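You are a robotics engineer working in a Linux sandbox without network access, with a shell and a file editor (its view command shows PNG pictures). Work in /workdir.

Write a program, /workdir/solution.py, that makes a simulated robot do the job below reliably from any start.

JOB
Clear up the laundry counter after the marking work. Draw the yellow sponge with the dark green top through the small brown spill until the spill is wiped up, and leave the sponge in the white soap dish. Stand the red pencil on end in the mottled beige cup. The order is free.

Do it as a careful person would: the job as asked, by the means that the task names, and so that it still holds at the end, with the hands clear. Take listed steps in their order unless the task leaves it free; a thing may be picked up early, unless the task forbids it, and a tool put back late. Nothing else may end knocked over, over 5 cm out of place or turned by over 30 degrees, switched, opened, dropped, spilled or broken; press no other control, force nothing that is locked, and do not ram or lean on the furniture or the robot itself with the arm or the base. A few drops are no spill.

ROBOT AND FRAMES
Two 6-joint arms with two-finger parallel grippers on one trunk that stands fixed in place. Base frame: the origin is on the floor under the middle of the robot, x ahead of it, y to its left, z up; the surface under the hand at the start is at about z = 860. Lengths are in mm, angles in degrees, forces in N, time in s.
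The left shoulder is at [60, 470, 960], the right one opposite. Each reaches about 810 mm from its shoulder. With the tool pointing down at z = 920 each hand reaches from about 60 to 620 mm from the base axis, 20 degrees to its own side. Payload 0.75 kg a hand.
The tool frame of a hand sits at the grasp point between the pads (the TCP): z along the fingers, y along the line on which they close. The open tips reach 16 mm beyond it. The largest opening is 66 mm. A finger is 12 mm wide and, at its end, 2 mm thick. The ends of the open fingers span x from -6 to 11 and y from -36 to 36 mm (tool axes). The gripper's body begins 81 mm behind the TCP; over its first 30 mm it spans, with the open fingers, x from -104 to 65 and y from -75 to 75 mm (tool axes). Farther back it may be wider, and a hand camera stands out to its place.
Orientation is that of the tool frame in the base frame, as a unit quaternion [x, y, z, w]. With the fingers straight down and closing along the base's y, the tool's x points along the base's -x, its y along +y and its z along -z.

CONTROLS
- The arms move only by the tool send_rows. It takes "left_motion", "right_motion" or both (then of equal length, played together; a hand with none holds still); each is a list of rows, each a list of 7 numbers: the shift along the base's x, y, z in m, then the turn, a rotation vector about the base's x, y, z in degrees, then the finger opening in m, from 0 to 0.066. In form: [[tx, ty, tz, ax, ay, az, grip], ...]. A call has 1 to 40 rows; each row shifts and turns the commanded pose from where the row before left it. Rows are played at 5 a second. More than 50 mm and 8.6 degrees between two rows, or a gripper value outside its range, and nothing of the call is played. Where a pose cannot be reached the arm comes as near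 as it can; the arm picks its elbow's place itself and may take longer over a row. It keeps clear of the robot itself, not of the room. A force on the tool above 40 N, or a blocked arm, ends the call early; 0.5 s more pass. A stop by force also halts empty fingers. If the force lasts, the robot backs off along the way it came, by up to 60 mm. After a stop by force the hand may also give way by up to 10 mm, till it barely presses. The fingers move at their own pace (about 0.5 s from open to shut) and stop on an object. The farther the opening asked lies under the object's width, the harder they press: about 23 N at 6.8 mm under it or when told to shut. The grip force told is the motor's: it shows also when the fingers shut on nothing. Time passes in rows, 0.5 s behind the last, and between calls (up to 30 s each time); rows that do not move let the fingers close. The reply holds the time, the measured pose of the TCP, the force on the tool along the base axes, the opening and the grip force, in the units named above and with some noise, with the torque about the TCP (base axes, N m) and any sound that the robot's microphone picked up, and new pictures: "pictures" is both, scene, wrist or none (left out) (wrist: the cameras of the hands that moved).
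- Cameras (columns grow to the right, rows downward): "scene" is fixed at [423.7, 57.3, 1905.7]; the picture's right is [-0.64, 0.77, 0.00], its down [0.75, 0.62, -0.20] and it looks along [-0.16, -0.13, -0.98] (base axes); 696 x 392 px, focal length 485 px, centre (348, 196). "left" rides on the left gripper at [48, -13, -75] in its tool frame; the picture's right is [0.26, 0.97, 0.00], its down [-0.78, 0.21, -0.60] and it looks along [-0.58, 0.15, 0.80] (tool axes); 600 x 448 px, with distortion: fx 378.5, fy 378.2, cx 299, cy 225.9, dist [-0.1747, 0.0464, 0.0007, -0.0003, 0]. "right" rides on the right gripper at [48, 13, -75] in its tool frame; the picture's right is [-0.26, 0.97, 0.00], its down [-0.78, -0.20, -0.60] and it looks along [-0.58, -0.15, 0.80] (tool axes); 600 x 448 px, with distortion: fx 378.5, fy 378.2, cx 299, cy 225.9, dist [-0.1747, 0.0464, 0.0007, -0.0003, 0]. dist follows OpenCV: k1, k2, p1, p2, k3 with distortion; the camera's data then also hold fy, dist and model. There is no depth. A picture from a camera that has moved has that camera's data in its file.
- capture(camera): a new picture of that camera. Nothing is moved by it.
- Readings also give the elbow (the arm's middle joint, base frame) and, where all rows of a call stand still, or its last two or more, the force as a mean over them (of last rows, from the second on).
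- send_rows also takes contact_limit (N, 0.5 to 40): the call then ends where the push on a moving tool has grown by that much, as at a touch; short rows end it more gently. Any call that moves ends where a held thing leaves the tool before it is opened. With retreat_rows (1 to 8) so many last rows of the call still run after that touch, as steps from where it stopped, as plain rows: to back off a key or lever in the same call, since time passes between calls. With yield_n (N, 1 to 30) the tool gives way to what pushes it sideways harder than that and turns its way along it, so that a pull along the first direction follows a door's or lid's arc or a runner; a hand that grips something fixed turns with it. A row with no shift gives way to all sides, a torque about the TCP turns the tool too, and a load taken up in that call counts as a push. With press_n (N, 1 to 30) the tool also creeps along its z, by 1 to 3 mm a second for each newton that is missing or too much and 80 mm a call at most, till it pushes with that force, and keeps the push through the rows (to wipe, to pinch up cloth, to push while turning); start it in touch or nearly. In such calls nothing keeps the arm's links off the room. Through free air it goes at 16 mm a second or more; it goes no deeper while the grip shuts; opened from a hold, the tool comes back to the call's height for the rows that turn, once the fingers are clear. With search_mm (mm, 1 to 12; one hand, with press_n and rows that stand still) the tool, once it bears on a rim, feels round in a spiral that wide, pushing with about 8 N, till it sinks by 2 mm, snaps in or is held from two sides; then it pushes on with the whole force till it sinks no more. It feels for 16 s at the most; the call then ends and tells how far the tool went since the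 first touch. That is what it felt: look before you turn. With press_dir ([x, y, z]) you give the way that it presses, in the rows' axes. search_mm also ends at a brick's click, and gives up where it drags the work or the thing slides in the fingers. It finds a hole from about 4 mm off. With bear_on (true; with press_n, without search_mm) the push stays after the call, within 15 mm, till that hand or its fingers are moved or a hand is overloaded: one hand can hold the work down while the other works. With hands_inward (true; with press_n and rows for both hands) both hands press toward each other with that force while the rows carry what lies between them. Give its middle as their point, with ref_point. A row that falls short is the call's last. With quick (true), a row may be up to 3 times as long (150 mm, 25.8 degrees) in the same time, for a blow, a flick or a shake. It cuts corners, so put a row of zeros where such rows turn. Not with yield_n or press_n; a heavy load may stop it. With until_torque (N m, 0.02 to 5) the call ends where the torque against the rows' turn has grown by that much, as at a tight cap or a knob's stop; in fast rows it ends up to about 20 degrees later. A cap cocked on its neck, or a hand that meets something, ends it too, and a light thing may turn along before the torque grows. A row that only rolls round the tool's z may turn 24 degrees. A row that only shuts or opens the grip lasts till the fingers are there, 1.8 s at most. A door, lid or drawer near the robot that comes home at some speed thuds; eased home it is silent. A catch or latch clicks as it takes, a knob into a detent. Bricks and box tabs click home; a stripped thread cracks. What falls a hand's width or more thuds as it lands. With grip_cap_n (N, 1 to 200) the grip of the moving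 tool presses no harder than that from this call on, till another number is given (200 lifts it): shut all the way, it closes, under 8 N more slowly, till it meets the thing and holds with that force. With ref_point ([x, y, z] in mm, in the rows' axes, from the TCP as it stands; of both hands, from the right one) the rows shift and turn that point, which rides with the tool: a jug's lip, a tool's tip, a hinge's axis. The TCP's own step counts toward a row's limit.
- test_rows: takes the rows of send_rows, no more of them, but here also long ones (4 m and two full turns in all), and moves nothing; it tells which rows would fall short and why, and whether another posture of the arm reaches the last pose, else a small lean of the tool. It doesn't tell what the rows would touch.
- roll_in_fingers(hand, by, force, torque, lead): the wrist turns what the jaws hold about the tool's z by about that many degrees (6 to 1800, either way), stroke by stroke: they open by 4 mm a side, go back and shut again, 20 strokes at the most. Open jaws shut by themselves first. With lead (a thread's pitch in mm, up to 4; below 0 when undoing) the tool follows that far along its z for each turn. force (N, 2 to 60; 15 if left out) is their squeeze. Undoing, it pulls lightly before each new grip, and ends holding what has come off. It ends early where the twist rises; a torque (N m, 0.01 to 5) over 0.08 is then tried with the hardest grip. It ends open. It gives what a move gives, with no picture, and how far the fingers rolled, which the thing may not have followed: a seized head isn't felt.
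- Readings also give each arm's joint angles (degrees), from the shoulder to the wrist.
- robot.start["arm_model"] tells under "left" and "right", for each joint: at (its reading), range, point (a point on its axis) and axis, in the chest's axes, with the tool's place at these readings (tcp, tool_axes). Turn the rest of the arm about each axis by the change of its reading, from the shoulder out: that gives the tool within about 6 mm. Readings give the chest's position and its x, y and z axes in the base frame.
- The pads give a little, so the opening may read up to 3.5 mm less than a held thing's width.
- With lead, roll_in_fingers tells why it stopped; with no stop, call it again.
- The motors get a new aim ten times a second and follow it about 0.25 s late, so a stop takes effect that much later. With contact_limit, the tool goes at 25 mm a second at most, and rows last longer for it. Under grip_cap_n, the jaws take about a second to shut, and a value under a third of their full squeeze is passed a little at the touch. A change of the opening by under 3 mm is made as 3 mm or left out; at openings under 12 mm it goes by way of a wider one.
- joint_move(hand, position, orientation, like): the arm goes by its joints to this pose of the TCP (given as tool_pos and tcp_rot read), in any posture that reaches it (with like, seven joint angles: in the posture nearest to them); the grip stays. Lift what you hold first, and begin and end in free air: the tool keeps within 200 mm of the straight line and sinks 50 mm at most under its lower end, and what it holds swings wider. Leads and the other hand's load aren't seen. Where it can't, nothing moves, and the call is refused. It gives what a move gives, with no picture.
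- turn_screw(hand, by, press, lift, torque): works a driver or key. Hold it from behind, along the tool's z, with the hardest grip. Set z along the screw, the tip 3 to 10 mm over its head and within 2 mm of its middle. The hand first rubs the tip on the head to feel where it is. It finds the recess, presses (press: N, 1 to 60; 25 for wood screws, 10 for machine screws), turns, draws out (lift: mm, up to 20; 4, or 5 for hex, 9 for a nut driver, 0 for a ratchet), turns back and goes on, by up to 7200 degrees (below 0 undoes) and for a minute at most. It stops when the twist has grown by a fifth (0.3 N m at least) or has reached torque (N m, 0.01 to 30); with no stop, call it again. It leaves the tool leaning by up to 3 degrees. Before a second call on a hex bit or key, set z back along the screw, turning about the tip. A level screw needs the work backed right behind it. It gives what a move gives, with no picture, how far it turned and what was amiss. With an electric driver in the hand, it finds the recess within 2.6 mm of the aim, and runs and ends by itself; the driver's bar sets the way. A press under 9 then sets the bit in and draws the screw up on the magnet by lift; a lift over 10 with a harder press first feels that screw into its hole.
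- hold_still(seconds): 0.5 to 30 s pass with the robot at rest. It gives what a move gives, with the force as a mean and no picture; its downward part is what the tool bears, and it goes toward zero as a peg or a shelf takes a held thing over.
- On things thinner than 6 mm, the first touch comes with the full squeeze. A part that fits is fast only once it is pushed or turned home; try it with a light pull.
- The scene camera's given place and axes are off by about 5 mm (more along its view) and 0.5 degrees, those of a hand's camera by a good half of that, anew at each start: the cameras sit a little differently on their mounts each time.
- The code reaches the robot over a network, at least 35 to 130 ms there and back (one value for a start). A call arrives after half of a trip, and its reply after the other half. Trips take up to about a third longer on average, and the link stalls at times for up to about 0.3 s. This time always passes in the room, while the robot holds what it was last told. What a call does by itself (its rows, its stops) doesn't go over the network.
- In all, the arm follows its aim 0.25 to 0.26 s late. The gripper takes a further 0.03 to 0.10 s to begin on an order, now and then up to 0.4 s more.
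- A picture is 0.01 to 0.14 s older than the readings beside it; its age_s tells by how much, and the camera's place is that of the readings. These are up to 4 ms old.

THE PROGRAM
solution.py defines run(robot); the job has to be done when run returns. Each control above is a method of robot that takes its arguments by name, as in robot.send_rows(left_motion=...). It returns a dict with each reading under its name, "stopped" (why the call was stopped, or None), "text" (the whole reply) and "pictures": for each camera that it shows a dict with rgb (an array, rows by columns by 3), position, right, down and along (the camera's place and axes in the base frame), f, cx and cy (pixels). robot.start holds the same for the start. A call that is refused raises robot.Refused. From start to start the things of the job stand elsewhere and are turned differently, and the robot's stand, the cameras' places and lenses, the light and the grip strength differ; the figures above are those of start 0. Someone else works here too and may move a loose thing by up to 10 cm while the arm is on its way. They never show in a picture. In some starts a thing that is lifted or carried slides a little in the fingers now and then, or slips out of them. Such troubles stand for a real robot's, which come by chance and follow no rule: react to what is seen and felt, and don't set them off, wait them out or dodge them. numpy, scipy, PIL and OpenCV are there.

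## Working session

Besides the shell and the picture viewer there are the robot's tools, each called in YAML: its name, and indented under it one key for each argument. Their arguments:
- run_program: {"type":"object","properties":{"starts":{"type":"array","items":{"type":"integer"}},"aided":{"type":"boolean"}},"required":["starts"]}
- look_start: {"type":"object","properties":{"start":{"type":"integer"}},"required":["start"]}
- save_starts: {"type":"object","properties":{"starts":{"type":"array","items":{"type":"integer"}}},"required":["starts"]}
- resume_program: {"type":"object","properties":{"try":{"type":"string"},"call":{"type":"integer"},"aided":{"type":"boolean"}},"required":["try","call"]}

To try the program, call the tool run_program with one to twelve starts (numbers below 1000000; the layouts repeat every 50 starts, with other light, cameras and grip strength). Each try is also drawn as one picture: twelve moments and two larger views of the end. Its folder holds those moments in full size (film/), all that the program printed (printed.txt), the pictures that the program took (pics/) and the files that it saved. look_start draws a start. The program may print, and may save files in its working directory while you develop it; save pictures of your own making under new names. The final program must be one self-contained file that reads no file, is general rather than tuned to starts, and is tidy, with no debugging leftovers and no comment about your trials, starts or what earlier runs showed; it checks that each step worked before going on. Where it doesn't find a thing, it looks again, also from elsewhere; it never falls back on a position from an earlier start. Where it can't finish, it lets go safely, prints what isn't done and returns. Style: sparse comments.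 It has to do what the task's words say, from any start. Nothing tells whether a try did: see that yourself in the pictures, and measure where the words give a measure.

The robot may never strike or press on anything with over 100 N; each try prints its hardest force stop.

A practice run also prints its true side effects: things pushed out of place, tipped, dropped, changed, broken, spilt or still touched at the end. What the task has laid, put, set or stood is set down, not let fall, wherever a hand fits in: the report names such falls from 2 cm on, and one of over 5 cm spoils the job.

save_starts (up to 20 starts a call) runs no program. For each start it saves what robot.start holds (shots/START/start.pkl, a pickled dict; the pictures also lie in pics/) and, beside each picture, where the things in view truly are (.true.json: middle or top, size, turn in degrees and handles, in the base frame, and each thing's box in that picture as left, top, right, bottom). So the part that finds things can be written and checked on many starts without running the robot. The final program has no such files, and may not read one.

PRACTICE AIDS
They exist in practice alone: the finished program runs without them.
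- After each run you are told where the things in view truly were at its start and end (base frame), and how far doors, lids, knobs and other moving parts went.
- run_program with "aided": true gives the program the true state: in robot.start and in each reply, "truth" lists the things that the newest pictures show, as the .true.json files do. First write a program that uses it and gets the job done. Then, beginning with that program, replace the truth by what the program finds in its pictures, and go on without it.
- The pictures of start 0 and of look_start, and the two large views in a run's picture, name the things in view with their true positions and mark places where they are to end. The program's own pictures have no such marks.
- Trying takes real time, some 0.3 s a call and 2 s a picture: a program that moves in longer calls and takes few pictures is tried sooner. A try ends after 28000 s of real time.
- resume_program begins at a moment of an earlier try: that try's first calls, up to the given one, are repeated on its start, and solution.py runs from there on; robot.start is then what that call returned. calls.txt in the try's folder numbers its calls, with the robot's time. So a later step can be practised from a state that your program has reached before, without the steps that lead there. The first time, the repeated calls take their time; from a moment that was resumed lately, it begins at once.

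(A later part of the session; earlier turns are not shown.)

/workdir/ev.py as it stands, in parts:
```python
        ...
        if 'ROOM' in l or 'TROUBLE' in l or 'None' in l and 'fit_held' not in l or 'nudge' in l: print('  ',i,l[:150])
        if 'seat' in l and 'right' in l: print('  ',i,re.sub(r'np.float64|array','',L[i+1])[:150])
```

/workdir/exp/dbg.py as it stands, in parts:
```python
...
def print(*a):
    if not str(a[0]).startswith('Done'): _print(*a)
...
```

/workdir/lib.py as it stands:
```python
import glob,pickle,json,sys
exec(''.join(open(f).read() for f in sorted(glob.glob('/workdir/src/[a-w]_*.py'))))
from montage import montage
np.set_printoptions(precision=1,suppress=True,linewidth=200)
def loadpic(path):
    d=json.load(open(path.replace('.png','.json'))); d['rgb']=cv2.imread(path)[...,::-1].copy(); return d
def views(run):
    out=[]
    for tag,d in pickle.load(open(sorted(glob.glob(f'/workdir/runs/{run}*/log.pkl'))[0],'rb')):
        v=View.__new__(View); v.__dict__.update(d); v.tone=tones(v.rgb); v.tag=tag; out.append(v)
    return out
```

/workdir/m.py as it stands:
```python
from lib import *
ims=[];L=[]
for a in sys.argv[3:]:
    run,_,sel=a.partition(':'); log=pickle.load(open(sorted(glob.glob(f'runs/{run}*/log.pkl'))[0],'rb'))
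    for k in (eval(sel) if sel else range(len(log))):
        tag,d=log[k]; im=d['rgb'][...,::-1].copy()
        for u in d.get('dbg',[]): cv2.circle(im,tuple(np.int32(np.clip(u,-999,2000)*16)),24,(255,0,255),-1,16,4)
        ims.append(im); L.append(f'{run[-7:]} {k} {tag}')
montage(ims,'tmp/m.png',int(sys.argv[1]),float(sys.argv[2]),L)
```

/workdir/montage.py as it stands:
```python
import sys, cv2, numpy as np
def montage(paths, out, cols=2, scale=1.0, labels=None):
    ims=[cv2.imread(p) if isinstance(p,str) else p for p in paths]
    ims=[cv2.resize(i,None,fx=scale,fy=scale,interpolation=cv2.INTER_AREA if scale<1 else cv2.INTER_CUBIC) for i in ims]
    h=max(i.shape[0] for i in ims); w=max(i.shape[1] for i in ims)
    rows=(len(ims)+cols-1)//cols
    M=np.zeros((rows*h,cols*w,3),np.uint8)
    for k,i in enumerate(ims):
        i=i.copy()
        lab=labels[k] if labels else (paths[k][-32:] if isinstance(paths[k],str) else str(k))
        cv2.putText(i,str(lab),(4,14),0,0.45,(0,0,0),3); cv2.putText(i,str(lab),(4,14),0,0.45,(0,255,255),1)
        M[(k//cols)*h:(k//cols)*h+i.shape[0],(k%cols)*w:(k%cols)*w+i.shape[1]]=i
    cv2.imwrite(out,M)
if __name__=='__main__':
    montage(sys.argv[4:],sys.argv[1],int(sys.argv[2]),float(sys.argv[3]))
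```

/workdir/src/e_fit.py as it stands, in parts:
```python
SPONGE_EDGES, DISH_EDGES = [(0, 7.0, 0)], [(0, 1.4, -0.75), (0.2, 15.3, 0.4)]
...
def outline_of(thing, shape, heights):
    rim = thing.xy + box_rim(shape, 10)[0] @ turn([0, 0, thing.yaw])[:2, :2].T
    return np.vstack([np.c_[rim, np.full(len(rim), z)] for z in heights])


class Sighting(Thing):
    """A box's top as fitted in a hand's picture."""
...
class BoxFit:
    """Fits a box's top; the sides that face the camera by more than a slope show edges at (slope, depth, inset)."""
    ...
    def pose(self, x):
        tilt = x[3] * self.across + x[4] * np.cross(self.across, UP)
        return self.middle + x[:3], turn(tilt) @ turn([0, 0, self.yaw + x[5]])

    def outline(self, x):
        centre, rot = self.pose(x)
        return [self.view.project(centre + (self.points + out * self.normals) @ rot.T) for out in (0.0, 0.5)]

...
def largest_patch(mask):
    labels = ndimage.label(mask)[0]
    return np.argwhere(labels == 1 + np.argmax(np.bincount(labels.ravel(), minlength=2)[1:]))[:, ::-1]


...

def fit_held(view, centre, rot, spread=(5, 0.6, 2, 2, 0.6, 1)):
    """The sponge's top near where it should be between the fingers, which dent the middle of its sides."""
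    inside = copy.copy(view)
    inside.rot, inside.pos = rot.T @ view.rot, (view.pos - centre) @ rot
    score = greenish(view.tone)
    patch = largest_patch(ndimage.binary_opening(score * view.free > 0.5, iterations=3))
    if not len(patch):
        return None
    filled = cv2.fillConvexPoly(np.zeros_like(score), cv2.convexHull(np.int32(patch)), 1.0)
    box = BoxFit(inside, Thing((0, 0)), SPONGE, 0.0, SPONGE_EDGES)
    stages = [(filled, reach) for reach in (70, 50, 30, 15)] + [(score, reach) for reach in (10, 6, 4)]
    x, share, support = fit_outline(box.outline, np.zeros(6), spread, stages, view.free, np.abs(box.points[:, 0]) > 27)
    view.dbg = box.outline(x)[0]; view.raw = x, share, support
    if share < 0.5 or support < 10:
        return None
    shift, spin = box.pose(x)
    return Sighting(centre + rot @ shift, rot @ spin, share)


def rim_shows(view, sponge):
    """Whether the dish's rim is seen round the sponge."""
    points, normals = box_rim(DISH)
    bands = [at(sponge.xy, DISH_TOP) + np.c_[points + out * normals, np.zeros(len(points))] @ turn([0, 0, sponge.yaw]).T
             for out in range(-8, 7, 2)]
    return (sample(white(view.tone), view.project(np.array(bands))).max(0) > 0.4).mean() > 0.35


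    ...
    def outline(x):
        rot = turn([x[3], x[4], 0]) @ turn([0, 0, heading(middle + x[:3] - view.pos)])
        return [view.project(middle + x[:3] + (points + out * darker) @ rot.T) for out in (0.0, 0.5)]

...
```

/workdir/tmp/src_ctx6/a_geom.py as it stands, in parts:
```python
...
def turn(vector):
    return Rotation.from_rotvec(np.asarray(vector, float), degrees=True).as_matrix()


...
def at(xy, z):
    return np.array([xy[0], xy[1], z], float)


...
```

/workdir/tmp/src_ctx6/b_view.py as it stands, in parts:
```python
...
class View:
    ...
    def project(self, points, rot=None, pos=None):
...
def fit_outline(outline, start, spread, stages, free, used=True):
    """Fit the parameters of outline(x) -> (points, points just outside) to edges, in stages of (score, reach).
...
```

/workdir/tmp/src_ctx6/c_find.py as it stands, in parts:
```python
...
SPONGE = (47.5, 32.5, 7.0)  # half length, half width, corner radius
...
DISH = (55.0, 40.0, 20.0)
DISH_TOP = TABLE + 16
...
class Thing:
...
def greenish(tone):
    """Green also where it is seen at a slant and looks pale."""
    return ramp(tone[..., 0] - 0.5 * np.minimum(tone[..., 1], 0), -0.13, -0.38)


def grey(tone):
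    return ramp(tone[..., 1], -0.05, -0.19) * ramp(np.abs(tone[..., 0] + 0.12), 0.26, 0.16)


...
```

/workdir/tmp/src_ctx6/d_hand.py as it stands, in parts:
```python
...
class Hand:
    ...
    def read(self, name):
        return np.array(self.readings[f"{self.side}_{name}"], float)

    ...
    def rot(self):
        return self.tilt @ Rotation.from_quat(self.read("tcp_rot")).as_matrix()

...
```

run_program:
  starts: [25,7,1]
  aided: true

```text
start 25: the program crashed; ended at 26 s after 16 calls; force stops 0; side effects: bath sponge was laid on the spill, not wiped over it; picture: runs/025_start25/film.png
truly, at the start (base frame, mm): sponge middle [496.0, -44.0, 876.0]; soap dish middle [596.0, -112.0, 868.0], turned -88.0 degrees; eye pencil middle [364.0, 77.0, 864.0], turned -180.0 degrees; brush cup middle [385.0, 263.0, 905.0], turned 65.0 degrees; ultrasonic cleaner start button middle [521.0, 370.0, 909.0], slid to -0.0 (shut 0.0, open 4.0); ultrasonic cleaner lid middle [608.0, 410.0, 984.0], turned to -0.0 degrees (shut 0.0, open 105.0); green wiping cloth middle [412.0, -372.0, 863.0], its own corners [[313.0, -268.0, 863.0], [307.0, -466.0, 863.0], [506.0, -472.0, 864.0], [512.0, -275.0, 865.0]], 100% lying open; ultrasonic cleaner middle [592.0, 410.0, 920.0], turned -90.0 degrees
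truly, at the end (base frame, mm): sponge middle [496.0, -44.0, 876.0]; soap dish middle [618.0, -196.0, 868.0], turned -88.0 degrees; eye pencil middle [364.0, 77.0, 864.0], turned -180.0 degrees; brush cup middle [385.0, 263.0, 905.0], turned 65.0 degrees; hand vacuum middle [750.0, -159.0, 936.0], turned -90.0 degrees; hand vacuum power button middle [750.0, -239.0, 1012.0], slid to -0.0 (shut 0.0, open 2.0); battery charger spring contact middle [689.0, 118.0, 886.0], slid to -0.0 (shut 0.0, open 4.0); battery charger spring contact middle [689.0, 139.0, 886.0], slid to -0.0 (shut 0.0, open 4.0); battery charger middle [650.0, 150.0, 875.0], turned -90.0 degrees; battery charger spring contact middle [689.0, 160.0, 886.0], slid to -0.0 (shut 0.0, open 4.0); mixing cup middle [420.0, 650.0, 903.0], turned -90.0 degrees; battery charger spring contact middle [689.0, 181.0, 886.0], slid to -0.0 (shut 0.0, open 4.0); ultrasonic cleaner start button middle [521.0, 370.0, 909.0], slid to -0.0 (shut 0.0, open 4.0); ultrasonic cleaner lid middle [608.0, 410.0, 984.0], turned to -0.0 degrees (shut 0.0, open 105.0); battery charger cord middle [820.0, 185.0, 891.0]; ultrasonic cleaner middle [592.0, 410.0, 920.0], turned -90.0 degrees
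truly, parts that move: ultrasonic cleaner start button slides from 0 (shut) to 4 (open) mm: -0 at the start, -0 to -0 on the way, -0 at the end; ultrasonic cleaner lid turns from 0 (shut) to 105 (open) degrees: -0 at the start, -0 to -0 on the way, -0 at the end; towel warmer door turns from 0 (shut) to 110 (open) degrees: 0 at the start, 0 to 0 on the way, 0 at the end; hand vacuum power button slides from 0 (shut) to 2 (open) mm: -0 at the start, -0 to -0 on the way, -0 at the end; battery charger spring contact slides from 0 (shut) to 4 (open) mm: -0 at the start, -0 to -0 on the way, -0 at the end
calls 16
Traceback (most recent call last):
  File "solution.py", line 1753, in run
    dish, overview = sponge.sight("dish", lambda guess, yaw: self.reachable(guess, likely, yaw))
                     ~~~~~~~~~~~~^^^^^^^^^^^^^^^^^^^^^^^^^^^^^^^^^^^^^^^^^^^^^^^^^^^^^^^^^^^^^^^
  File "solution.py", line 1135, in sight
    near = self.glance(name, TABLE + 68, pose(far, yaw)[1], 22)
  File "solution.py", line 1125, in glance
    raise Trouble(f"the {name} is not where it was")
<run_path>.Trouble: the dish is not where it was

start 7: the program crashed; ended at 25 s after 16 calls; force stops 0; side effects: bath sponge was laid on the spill, not wiped over it; picture: runs/025_start7/film.png
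truly, at the start (base frame, mm): sponge middle [403.0, -36.0, 876.0]; soap dish middle [633.0, -194.0, 868.0], turned 170.0 degrees; eye pencil middle [374.0, 239.0, 864.0], turned 6.0 degrees; brush cup middle [551.0, 186.0, 905.0], turned 156.0 degrees; ultrasonic cleaner start button middle [571.0, 370.0, 909.0], slid to -0.0 (shut 0.0, open 4.0); green wiping cloth middle [462.0, -372.0, 863.0], its own corners [[363.0, -268.0, 863.0], [357.0, -466.0, 863.0], [556.0, -472.0, 864.0], [562.0, -275.0, 865.0]], 100% lying open; ultrasonic cleaner lid middle [658.0, 410.0, 984.0], turned to -0.0 degrees (shut 0.0, open 105.0)
truly, at the end (base frame, mm): sponge middle [403.0, -36.0, 876.0]; soap dish middle [616.0, -139.0, 868.0], turned 169.0 degrees; eye pencil middle [374.0, 239.0, 864.0], turned 6.0 degrees; brush cup middle [551.0, 186.0, 905.0], turned 156.0 degrees; green wiping cloth middle [462.0, -372.0, 863.0], its own corners [[363.0, -268.0, 863.0], [357.0, -466.0, 863.0], [556.0, -472.0, 864.0], [562.0, -275.0, 865.0]], 100% lying open; hand vacuum middle [800.0, -159.0, 936.0], turned -90.0 degrees; hand vacuum power button middle [800.0, -239.0, 1012.0], slid to -0.0 (shut 0.0, open 2.0); battery charger middle [700.0, 150.0, 875.0], turned -90.0 degrees; mixing cup middle [470.0, 650.0, 903.0], turned -90.0 degrees; ultrasonic cleaner start button middle [571.0, 370.0, 909.0], slid to -0.0 (shut 0.0, open 4.0)
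truly, parts that move: ultrasonic cleaner start button slides from 0 (shut) to 4 (open) mm: -0 at the start, -0 to -0 on the way, -0 at the end; ultrasonic cleaner lid turns from 0 (shut) to 105 (open) degrees: -0 at the start, -0 to -0 on the way, -0 at the end; towel warmer door turns from 0 (shut) to 110 (open) degrees: 0 at the start, 0 to 0 on the way, 0 at the end; hand vacuum power button slides from 0 (shut) to 2 (open) mm: -0 at the start, -0 to -0 on the way, -0 at the end
calls 16
Traceback (most recent call last):
  File "solution.py", line 1753, in run
    dish, overview = sponge.sight("dish", lambda guess, yaw: self.reachable(guess, likely, yaw))
                     ~~~~~~~~~~~~^^^^^^^^^^^^^^^^^^^^^^^^^^^^^^^^^^^^^^^^^^^^^^^^^^^^^^^^^^^^^^^
  File "solution.py", line 1137, in sight
    raise Trouble(f"the {name} has been moved")
<run_path>.Trouble: the dish has been moved

start 1: the program ran to its end; ended at 175 s after 164 calls; force stops 0; side effects: none; picture: runs/025_start1/film.png
truly, at the start (base frame, mm): sponge middle [396.0, -84.0, 876.0]; soap dish middle [549.0, -108.0, 868.0], turned 129.0 degrees; eye pencil middle [455.0, 183.0, 864.0], turned -178.0 degrees; brush cup middle [536.0, 174.0, 905.0], turned 120.0 degrees; ultrasonic cleaner start button middle [571.0, 320.0, 909.0], slid to -0.0 (shut 0.0, open 4.0)
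truly, at the end (base frame, mm): sponge middle [553.0, -108.0, 880.0]; soap dish middle [549.0, -108.0, 868.0], turned 129.0 degrees; eye pencil middle [455.0, 183.0, 864.0], turned -178.0 degrees; brush cup middle [536.0, 174.0, 905.0], turned 120.0 degrees; mixing cup middle [470.0, 600.0, 903.0], turned -90.0 degrees; green wiping cloth middle [462.0, -422.0, 863.0], its own corners [[363.0, -318.0, 863.0], [357.0, -516.0, 863.0], [556.0, -522.0, 864.0], [562.0, -325.0, 865.0]], 100% lying open; ultrasonic cleaner start button middle [571.0, 320.0, 909.0], slid to -0.0 (shut 0.0, open 4.0)
truly, parts that move: ultrasonic cleaner start button slides from 0 (shut) to 4 (open) mm: -0 at the start, -0 to -0 on the way, -0 at the end; ultrasonic cleaner lid turns from 0 (shut) to 105 (open) degrees: -0 at the start, -0 to -0 on the way, -0 at the end; towel warmer door turns from 0 (shut) to 110 (open) degrees: 0 at the start, 0 to 0 on the way, 0 at the end; hand vacuum power button slides from 0 (shut) to 2 (open) mm: -0 at the start, -0 to -0 on the way, -0 at the end; battery charger spring contact slides from 0 (shut) to 4 (open) mm: -0 at the start, -0 to -0 on the way, -0 at the end; cleaning cupboard right door turns from 0 (shut) to 100 (open) degrees: 0 at the start, 0 to 0 on the way, 0 at the end
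first error [ 6. 17.]
calls 164
```

```bash
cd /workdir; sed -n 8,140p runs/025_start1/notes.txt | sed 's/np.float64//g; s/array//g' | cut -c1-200
```

```text
7 empty true off(dish frame) [114.9 103.8] yaw 33.4 z 876.0 corners z [863. 863. 863. 863.] dish [549.0, -108.0, 868.0] 129.0
8 call 14 sight/glance/vantage right [ 558.3 -164.2  963.1] [-234.   14.] 65.9 0.1
     fit_dish {'yaw': (133.53), 'score': (0.94), 'centre': ([ 542.4, -116.5,  867.8]), 'tilt': ([-4.3, -0.3, -0.1])}
9 call 16 sight/glance/vantage right [ 604.9 -198.3  929.2] [-226.   33.] 65.9 0.0
     fit_dish {'yaw': (134.8), 'score': (0.96), 'centre': ([ 534.3, -106.4,  876. ]), 'tilt': ([ 2.7, -1.4, -0. ])}
dish [ 532.9 -109.1] 134.79813179887446 [1.6 1.7 0. ] 6.761660653038007
10 call 19 _run_code/<module>/run right [ 524.4 -118.8  926.2] [-225.   31.] 65.9 0.1
11 call 21 sight/glance/vantage right [331.  -45.9 980.7] [-18.  11.] 65.9 0.0
     fit_sponge {'yaw': (165.57), 'score': (1.0), 'centre': ([407.6, -93.6, 896.6]), 'tilt': ([-1.8,  1.5,  0. ])}
12 call 23 sight/glance/vantage right [346.1 -74.3 956.3] [-14.  32.] 65.9 0.1
     fit_sponge {'yaw': (164.65), 'score': (1.0), 'centre': ([411.1, -91.2, 895.9]), 'tilt': ([-1.2, -0.5, -0. ])}
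13 call 32 run/take/measure right [412.9 -73.8 932.1] [-15.  32.] 52.8 2.7
     held shift [-3.7 -0.2  0.4] [-0.4  0.6  3.6] 0.75
14 call 34 <module>/run/measure right [ 519.8 -116.4  942.3] [-229.   34.] 52.8 2.8
     held shift [-0.2  0.1  0.4] [-0.2  0.6  1.6] 0.8
pose [ 521.4 -115.3  915.9] (-230.23132221784442, 33.924240073073314) roll -15.373315690686448
15 hover true off(dish frame) [ 6. 17.] yaw -0.4 z 909.0 corners z [904. 911. 912. 909.] dish [549.0, -108.0, 868.0] 129.0
   hand miss [ 0.3 -0.5  0.2]
--- offset 0 0
16 hover true off(dish frame) [-1.9 -2.3] yaw -1.4 z 914.0 corners z [913. 911. 913. 919.] dish [549.0, -108.0, 868.0] 129.0
17 bottom true off(dish frame) [ 0.8 -0.6] yaw -1.4 z 896.0 corners z [891. 897. 899. 896.] dish [549.0, -108.0, 868.0] 129.0
18 call 44 _run_code/<module>/run right [ 539.5 -108.2  919.1] [-230.   34.] 52.8 2.0
     held shift [ 0.2  0.  -0.2] [-2.  -0.8 -0.4] 0.84
--- offset 0 3
19 hover true off(dish frame) [-0.3  2.8] yaw -0.8 z 913.0 corners z [910. 912. 914. 915.] dish [549.0, -108.0, 868.0] 129.0
20 bottom true off(dish frame) [1.1 3. ] yaw -0.8 z 893.0 corners z [888. 895. 896. 893.] dish [549.0, -108.0, 868.0] 129.0
21 call 54 _run_code/<module>/run right [ 537.2 -110.6  916.4] [-230.   34.] 52.8 2.2
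     held shift [ 0.2  0.1 -0.1] [-2.  -0.8 -0. ] 0.69
--- offset 0 6
22 hover true off(dish frame) [-1.4  6.3] yaw -1.4 z 912.0 corners z [910. 912. 913. 915.] dish [549.0, -108.0, 868.0] 129.0
23 bottom true off(dish frame) [0.  6.4] yaw -0.8 z 892.0 corners z [887. 894. 895. 891.] dish [549.0, -108.0, 868.0] 129.0
24 call 61 _run_code/<module>/run right [ 534.  -113.5  915.1] [-230.   34.] 52.8 2.6
     held shift [ 0.1 -0.1 -0.1] [-1.8 -0.7  0.1] 0.73
--- offset 0 0
25 hover true off(dish frame) [-1.3 -1.6] yaw -1.4 z 911.0 corners z [911. 909. 911. 916.] dish [549.0, -108.0, 868.0] 129.0
26 bottom true off(dish frame) [0. 0.] yaw -0.8 z 899.0 corners z [894. 900. 902. 899.] dish [549.0, -108.0, 868.0] 129.0
27 call 69 _run_code/<module>/run right [ 539.9 -109.2  922.2] [-231.   34.] 52.8 2.1
     held shift [ 0.1  0.2 -0. ] [-1.9 -0.7 -0.1] 0.71
--- offset 6 0
28 hover true off(dish frame) [ 6.6 -1.4] yaw -1.4 z 911.0 corners z [908. 910. 912. 913.] dish [549.0, -108.0, 868.0] 129.0
29 bottom true off(dish frame) [6.3 1.4] yaw -0.4 z 892.0 corners z [890. 899. 892. 889.] dish [549.0, -108.0, 868.0] 129.0
30 call 77 _run_code/<module>/run right [ 535.  -105.8  914.5] [-230.   34.] 52.8 3.0
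     held shift [ 1.1 -3.2 -0.7] [ 2.2 -5.6  1.3] 0.71
--- offset 0 0
31 hover true off(dish frame) [-1.9 -2.3] yaw -0.8 z 913.0 corners z [912. 910. 912. 918.] dish [549.0, -108.0, 868.0] 129.0
32 bottom true off(dish frame) [0.6 0.8] yaw -1.4 z 892.0 corners z [888. 894. 895. 892.] dish [549.0, -108.0, 868.0] 129.0
33 call 84 _run_code/<module>/run right [ 538.9 -109.4  915.8] [-230.   34.] 52.8 2.5
     held shift [ 0.2  0.1 -0.1] [-2.  -0.8 -0.1] 0.69
--- offset -6 0
34 hover true off(dish frame) [-9.2 -0.3] yaw -0.8 z 909.0 corners z [909. 907. 909. 914.] dish [549.0, -108.0, 868.0] 129.0
35 bottom true off(dish frame) [-5.8  0.8] yaw -1.9 z 893.0 corners z [886. 893. 900. 894.] dish [549.0, -108.0, 868.0] 129.0
36 call 96 _run_code/<module>/run right [ 542.  -113.9  915.3] [-230.   34.] 52.8 3.1
     held shift [ 1.2 -0.7 -0. ] [-0.1  2.7 -1.1] 0.66
--- offset 0 0
37 hover true off(dish frame) [-2.7 -1.7] yaw -0.8 z 911.0 corners z [910. 908. 911. 916.] dish [549.0, -108.0, 868.0] 129.0
38 bottom true off(dish frame) [0.6 0.8] yaw -0.8 z 893.0 corners z [889. 895. 896. 893.] dish [549.0, -108.0, 868.0] 129.0
39 call 107 _run_code/<module>/run right [ 539.7 -108.9  916.6] [-230.   34.] 52.8 2.8
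     held shift [ 0.1  0.1 -0.1] [-1.6 -0.5  0. ] 0.71
--- offset 0 -5
40 hover true off(dish frame) [-2.2 -5.9] yaw -0.8 z 908.0 corners z [908. 906. 908. 913.] dish [549.0, -108.0, 868.0] 129.0
41 bottom true off(dish frame) [ 1.2 -4.8] yaw -0.8 z 895.0 corners z [890. 897. 898. 895.] dish [549.0, -108.0, 868.0] 129.0
42 call 120 _run_code/<module>/run right [ 543.  -105.2  918.1] [-230.   34.] 52.8 2.6
     held shift [ 0.3 -0.  -0.2] [-1.8 -0.7 -0.3] 0.78
--- offset 0 0
43 hover true off(dish frame) [-2.7 -1.7] yaw -1.4 z 912.0 corners z [912. 910. 912. 917.] dish [549.0, -108.0, 868.0] 129.0
44 bottom true off(dish frame) [0.6 0.8] yaw -1.4 z 893.0 corners z [888. 895. 896. 893.] dish [549.0, -108.0, 868.0] 129.0
45 call 127 _run_code/<module>/run right [ 538.8 -109.2  916.5] [-230.   34.] 52.8 2.2
     held shift [ 0.3 -0.  -0.2] [-1.8 -0.8 -0.4] 0.8
--- offset 3 -3
46 hover true off(dish frame) [ 0.4 -4.2] yaw -1.4 z 912.0 corners z [911. 909. 911. 917.] dish [549.0, -108.0, 868.0] 129.0
47 bottom true off(dish frame) [ 3.1 -2.5] yaw -0.4 z 891.0 corners z [887. 893. 895. 891.] dish [549.0, -108.0, 868.0] 129.0
48 call 139 _run_code/<module>/run right [ 539.4 -104.9  914.7] [-230.   34.] 52.8 2.5
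     held shift [ 0.1  0.1 -0.1] [-1.7 -0.6 -0.1] 0.76
--- offset 0 0
49 hover true off(dish frame) [-0.5 -2.2] yaw -1.4 z 914.0 corners z [914. 911. 913. 920.] dish [549.0, -108.0, 868.0] 129.0
50 bottom true off(dish frame) [ 0.8 -0.6] yaw -1.4 z 894.0 corners z [889. 896. 897. 894.] dish [549.0, -108.0, 868.0] 129.0
51 call 151 _run_code/<module>/run right [ 539.6 -108.5  917.9] [-230.   34.] 52.8 3.0
     held shift [ 0.2  0.1 -0.2] [-1.6 -0.6 -0.1] 0.73
52 call 162 <module>/run/let_go right [ 541.8 -109.1  968.1] [-230.   35.] 65.7 0.1
     held shift [  3.8   6.2 -12.8] [  7.8   3.  -11.9] 0.84
53 end true off(dish frame) [-2.5 -3.1] yaw -0.3 z 880.0 corners z [867. 867. 867. 867.] dish [549.0, -108.0, 868.0] 129.0
```

```bash
cd /workdir && python3 m.py 3 1 "025_start1:[8,9,10,14,18,30]"
```

```text
(no output)
```

View /workdir/tmp/m.png

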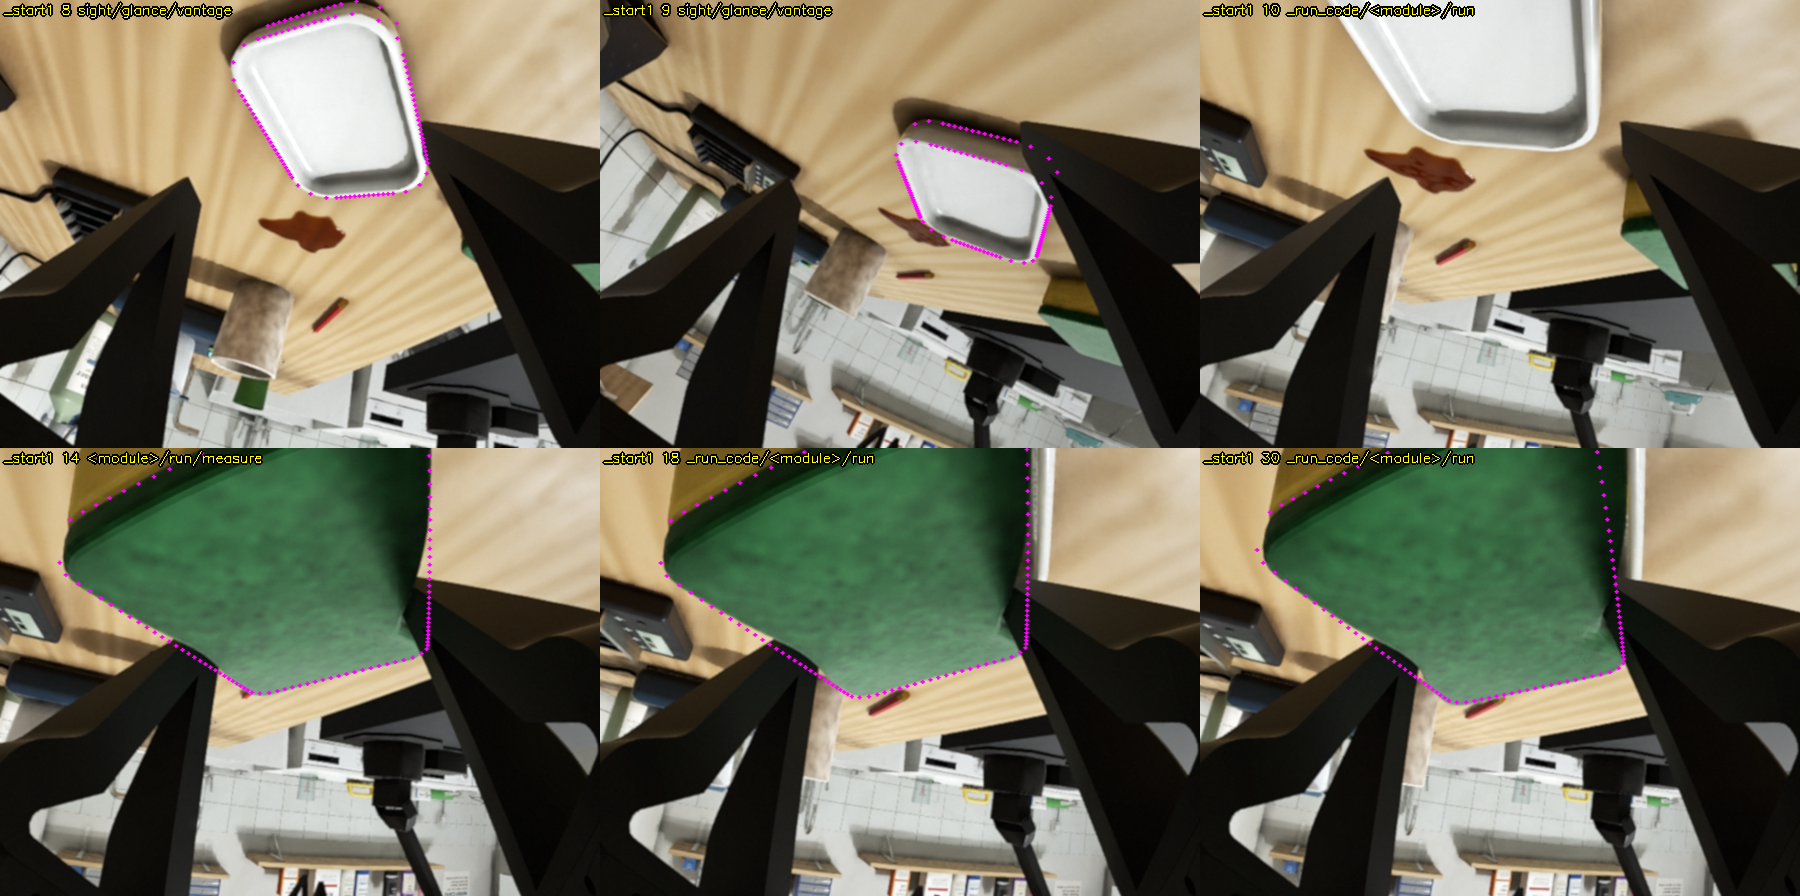

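```bash
cd /workdir && cat > x1.py <<'E'
from lib import *
ims=[];L=[]
for a in sys.argv[2:]:
    run,_,sel=a.partition(':'); V=views(run)
    for k in eval(sel):
        v=V[k]; d=[t for t in V[7].truth if t['name']=='soap dish'][0]
        c=np.int32(v.project(np.array(d['centre'])))-50
        im=cv2.resize(v.rgb[c[1]:c[1]+100,c[0]:c[0]+100,::-1],None,fx=5,fy=5,interpolation=cv2.INTER_CUBIC)
        ims.append(im); L.append(f'{run[-7:]} {k} {v.tag}')
montage(ims,'tmp/m.png',int(sys.argv[1]),1,L)
E
python3 x1.py 3 "025_start1:[7,15,16,17,23,53]"
```

```text
(no output)
```

View /workdir/tmp/m.png

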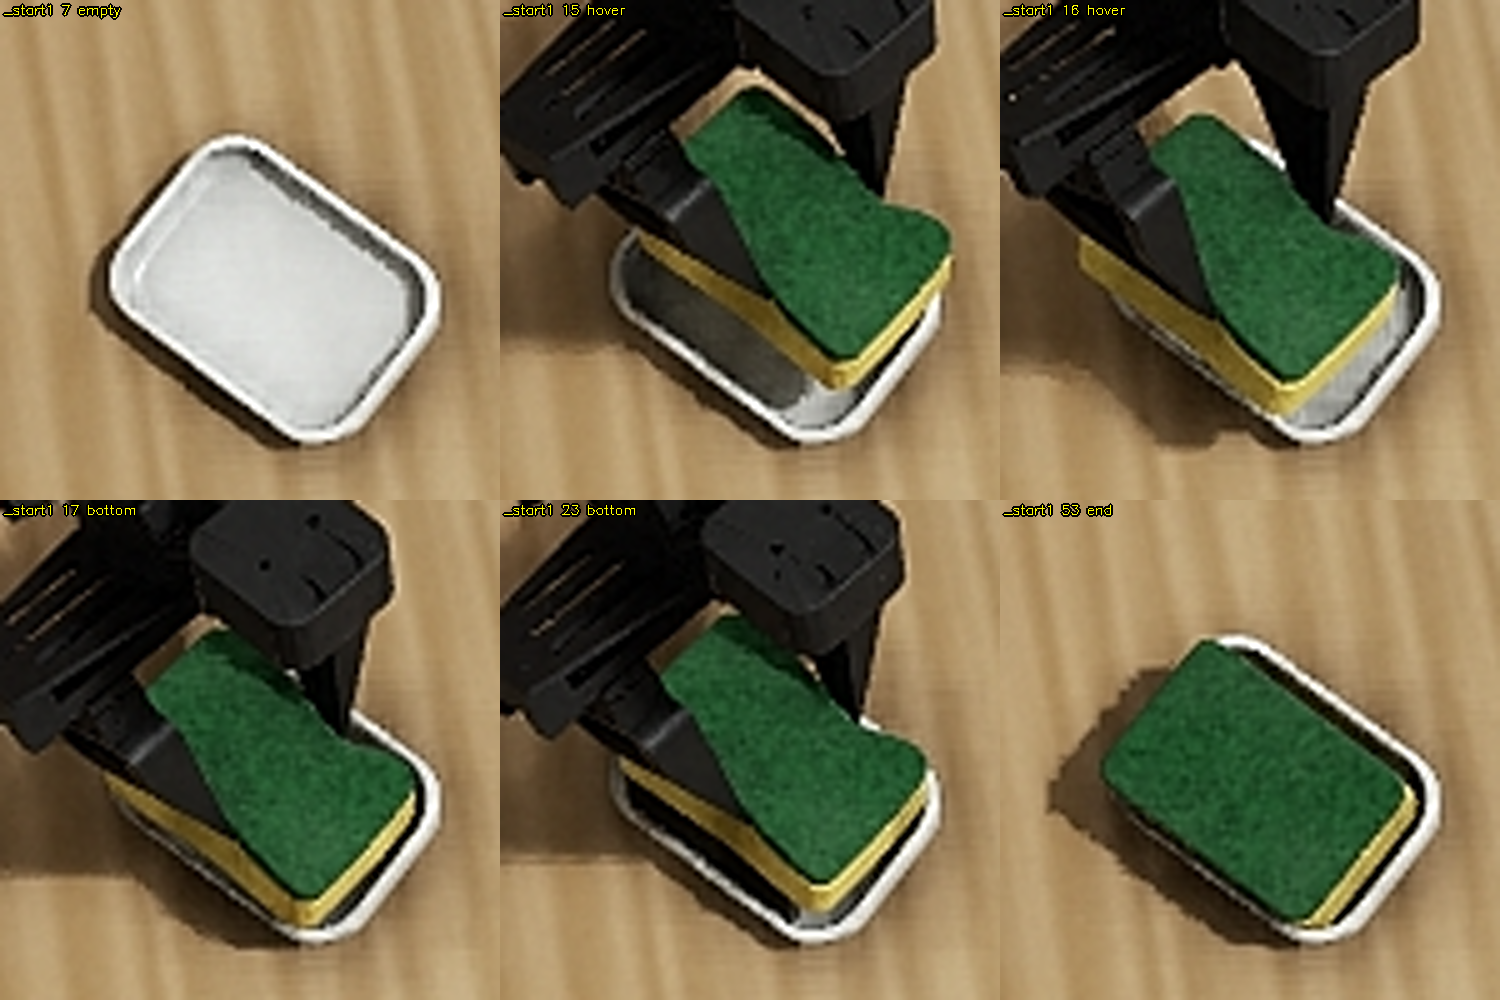

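```bash
cd /workdir
python3 - <<'E'
p='src/e_fit.py'; s=open(p).read()
old=s[s.index("def fit_held("):s.index("def rim_shows")]
new='''def fit_close(view, shape, edges, body, score, centre, rot, spread):
    """A box near a given pose that fills much of the picture; the fingers may dent the middle of a sponge's sides."""
    near = np.zeros_like(score)
    around = outline_of(Thing((0, 0)), np.add(shape, 25), [0.0])
    cv2.fillConvexPoly(near, cv2.convexHull(np.int32(view.project(centre + around @ rot.T))), 1.0)
    patch = largest_patch(ndimage.binary_opening(body * near * view.free > 0.5, iterations=3))
    if not len(patch):
        return None
    filled = cv2.fillConvexPoly(np.zeros_like(score), cv2.convexHull(np.int32(patch)), 1.0)
    inside = copy.copy(view)
    inside.rot, inside.pos = rot.T @ view.rot, (view.pos - centre) @ rot
    box = BoxFit(inside, Thing((0, 0)), shape, 0.0, edges)
    stages = [(filled, reach) for reach in (70, 50, 30, 15)] + [(score, reach) for reach in (10, 6, 4, 3)]
    used = shape == DISH or np.abs(box.points[:, 0]) > 27
    x, share, support = fit_outline(box.outline, np.zeros(6), spread, stages, view.free, used)
    view.dbg = box.outline(x)[0]; view.raw = x, share, support
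    if share < 0.5 or support < 10:
        return None
    shift, spin = box.pose(x)
    return Sighting(centre + rot @ shift, rot @ spin, share)


def close_sponge(view, centre, rot, spread=(10, 10, 6, 4, 4, 5)):
    score = greenish(view.tone)
    return fit_close(view, SPONGE, SPONGE_EDGES, score, score, centre, rot, spread)


def close_dish(view, centre, rot, spread=(10, 10, 6, 4, 4, 5)):
    return fit_close(view, DISH, DISH_EDGES, grey(view.tone), view.tone[..., 2] - view.tone[..., 1], centre, rot, spread)


'''
s=s.replace(old,new); open(p,'w').write(s)
E
cat > x2.py <<'E'
from lib import *
V=views('025_start1'); v=V[10]
ims=[]
for d in ([0,0,0],[10,10,5],[-15,5,-6],[5,-15,6]):
    f=close_dish(v,at(v.dish[0],DISH_TOP)+d,turn([0,0,v.dish[1]])); print(f and (f.centre,f.yaw,f.tilt,f.score),v.raw[2])
    if f:
        f=close_dish(v,f.centre,f.rot); print('  ',f and (f.centre,f.yaw,f.tilt,f.score),v.raw[2])
    im=v.rgb[...,::-1].copy()
    for u in v.dbg: cv2.circle(im,tuple(np.int32(np.clip(u,-999,2000)*16)),20,(255,0,255),-1,16,4)
    ims.append(im)
montage(ims,'tmp/m.png',2,1,['']*4)
E
python3 x2.py
```

```text
(array([ 542.7, -106.6,  876.2]), 134.1034802076495, array([-0.8,  0.3, -0. ]), 1.0) 26.502811
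   (array([ 542.8, -105.4,  875.5]), 134.25739704785138, array([-0.9,  0.6, -0. ]), 1.0) 26.482544
(array([ 542.6, -105.2,  875.6]), 134.1858473345845, array([-1. ,  0.4, -0. ]), 1.0) 26.518293
   (array([ 542.8, -105.4,  875.6]), 134.2611865454271, array([-0.9,  0.6, -0. ]), 1.0) 26.455637
(array([ 542.4, -106.2,  876. ]), 134.00647985740162, array([-0.5, -0.1, -0. ]), 1.0) 26.350456
   (array([ 542.8, -105.3,  875.5]), 134.2584598830111, array([-0.9,  0.6, -0. ]), 1.0) 26.417055
(array([ 543. , -106.9,  876.5]), 134.18184366707544, array([-0.9,  0.5, -0. ]), 1.0) 26.46379
   (array([ 542.8, -105.4,  875.6]), 134.26188216690736, array([-0.9,  0.6, -0. ]), 1.0) 26.511333
```

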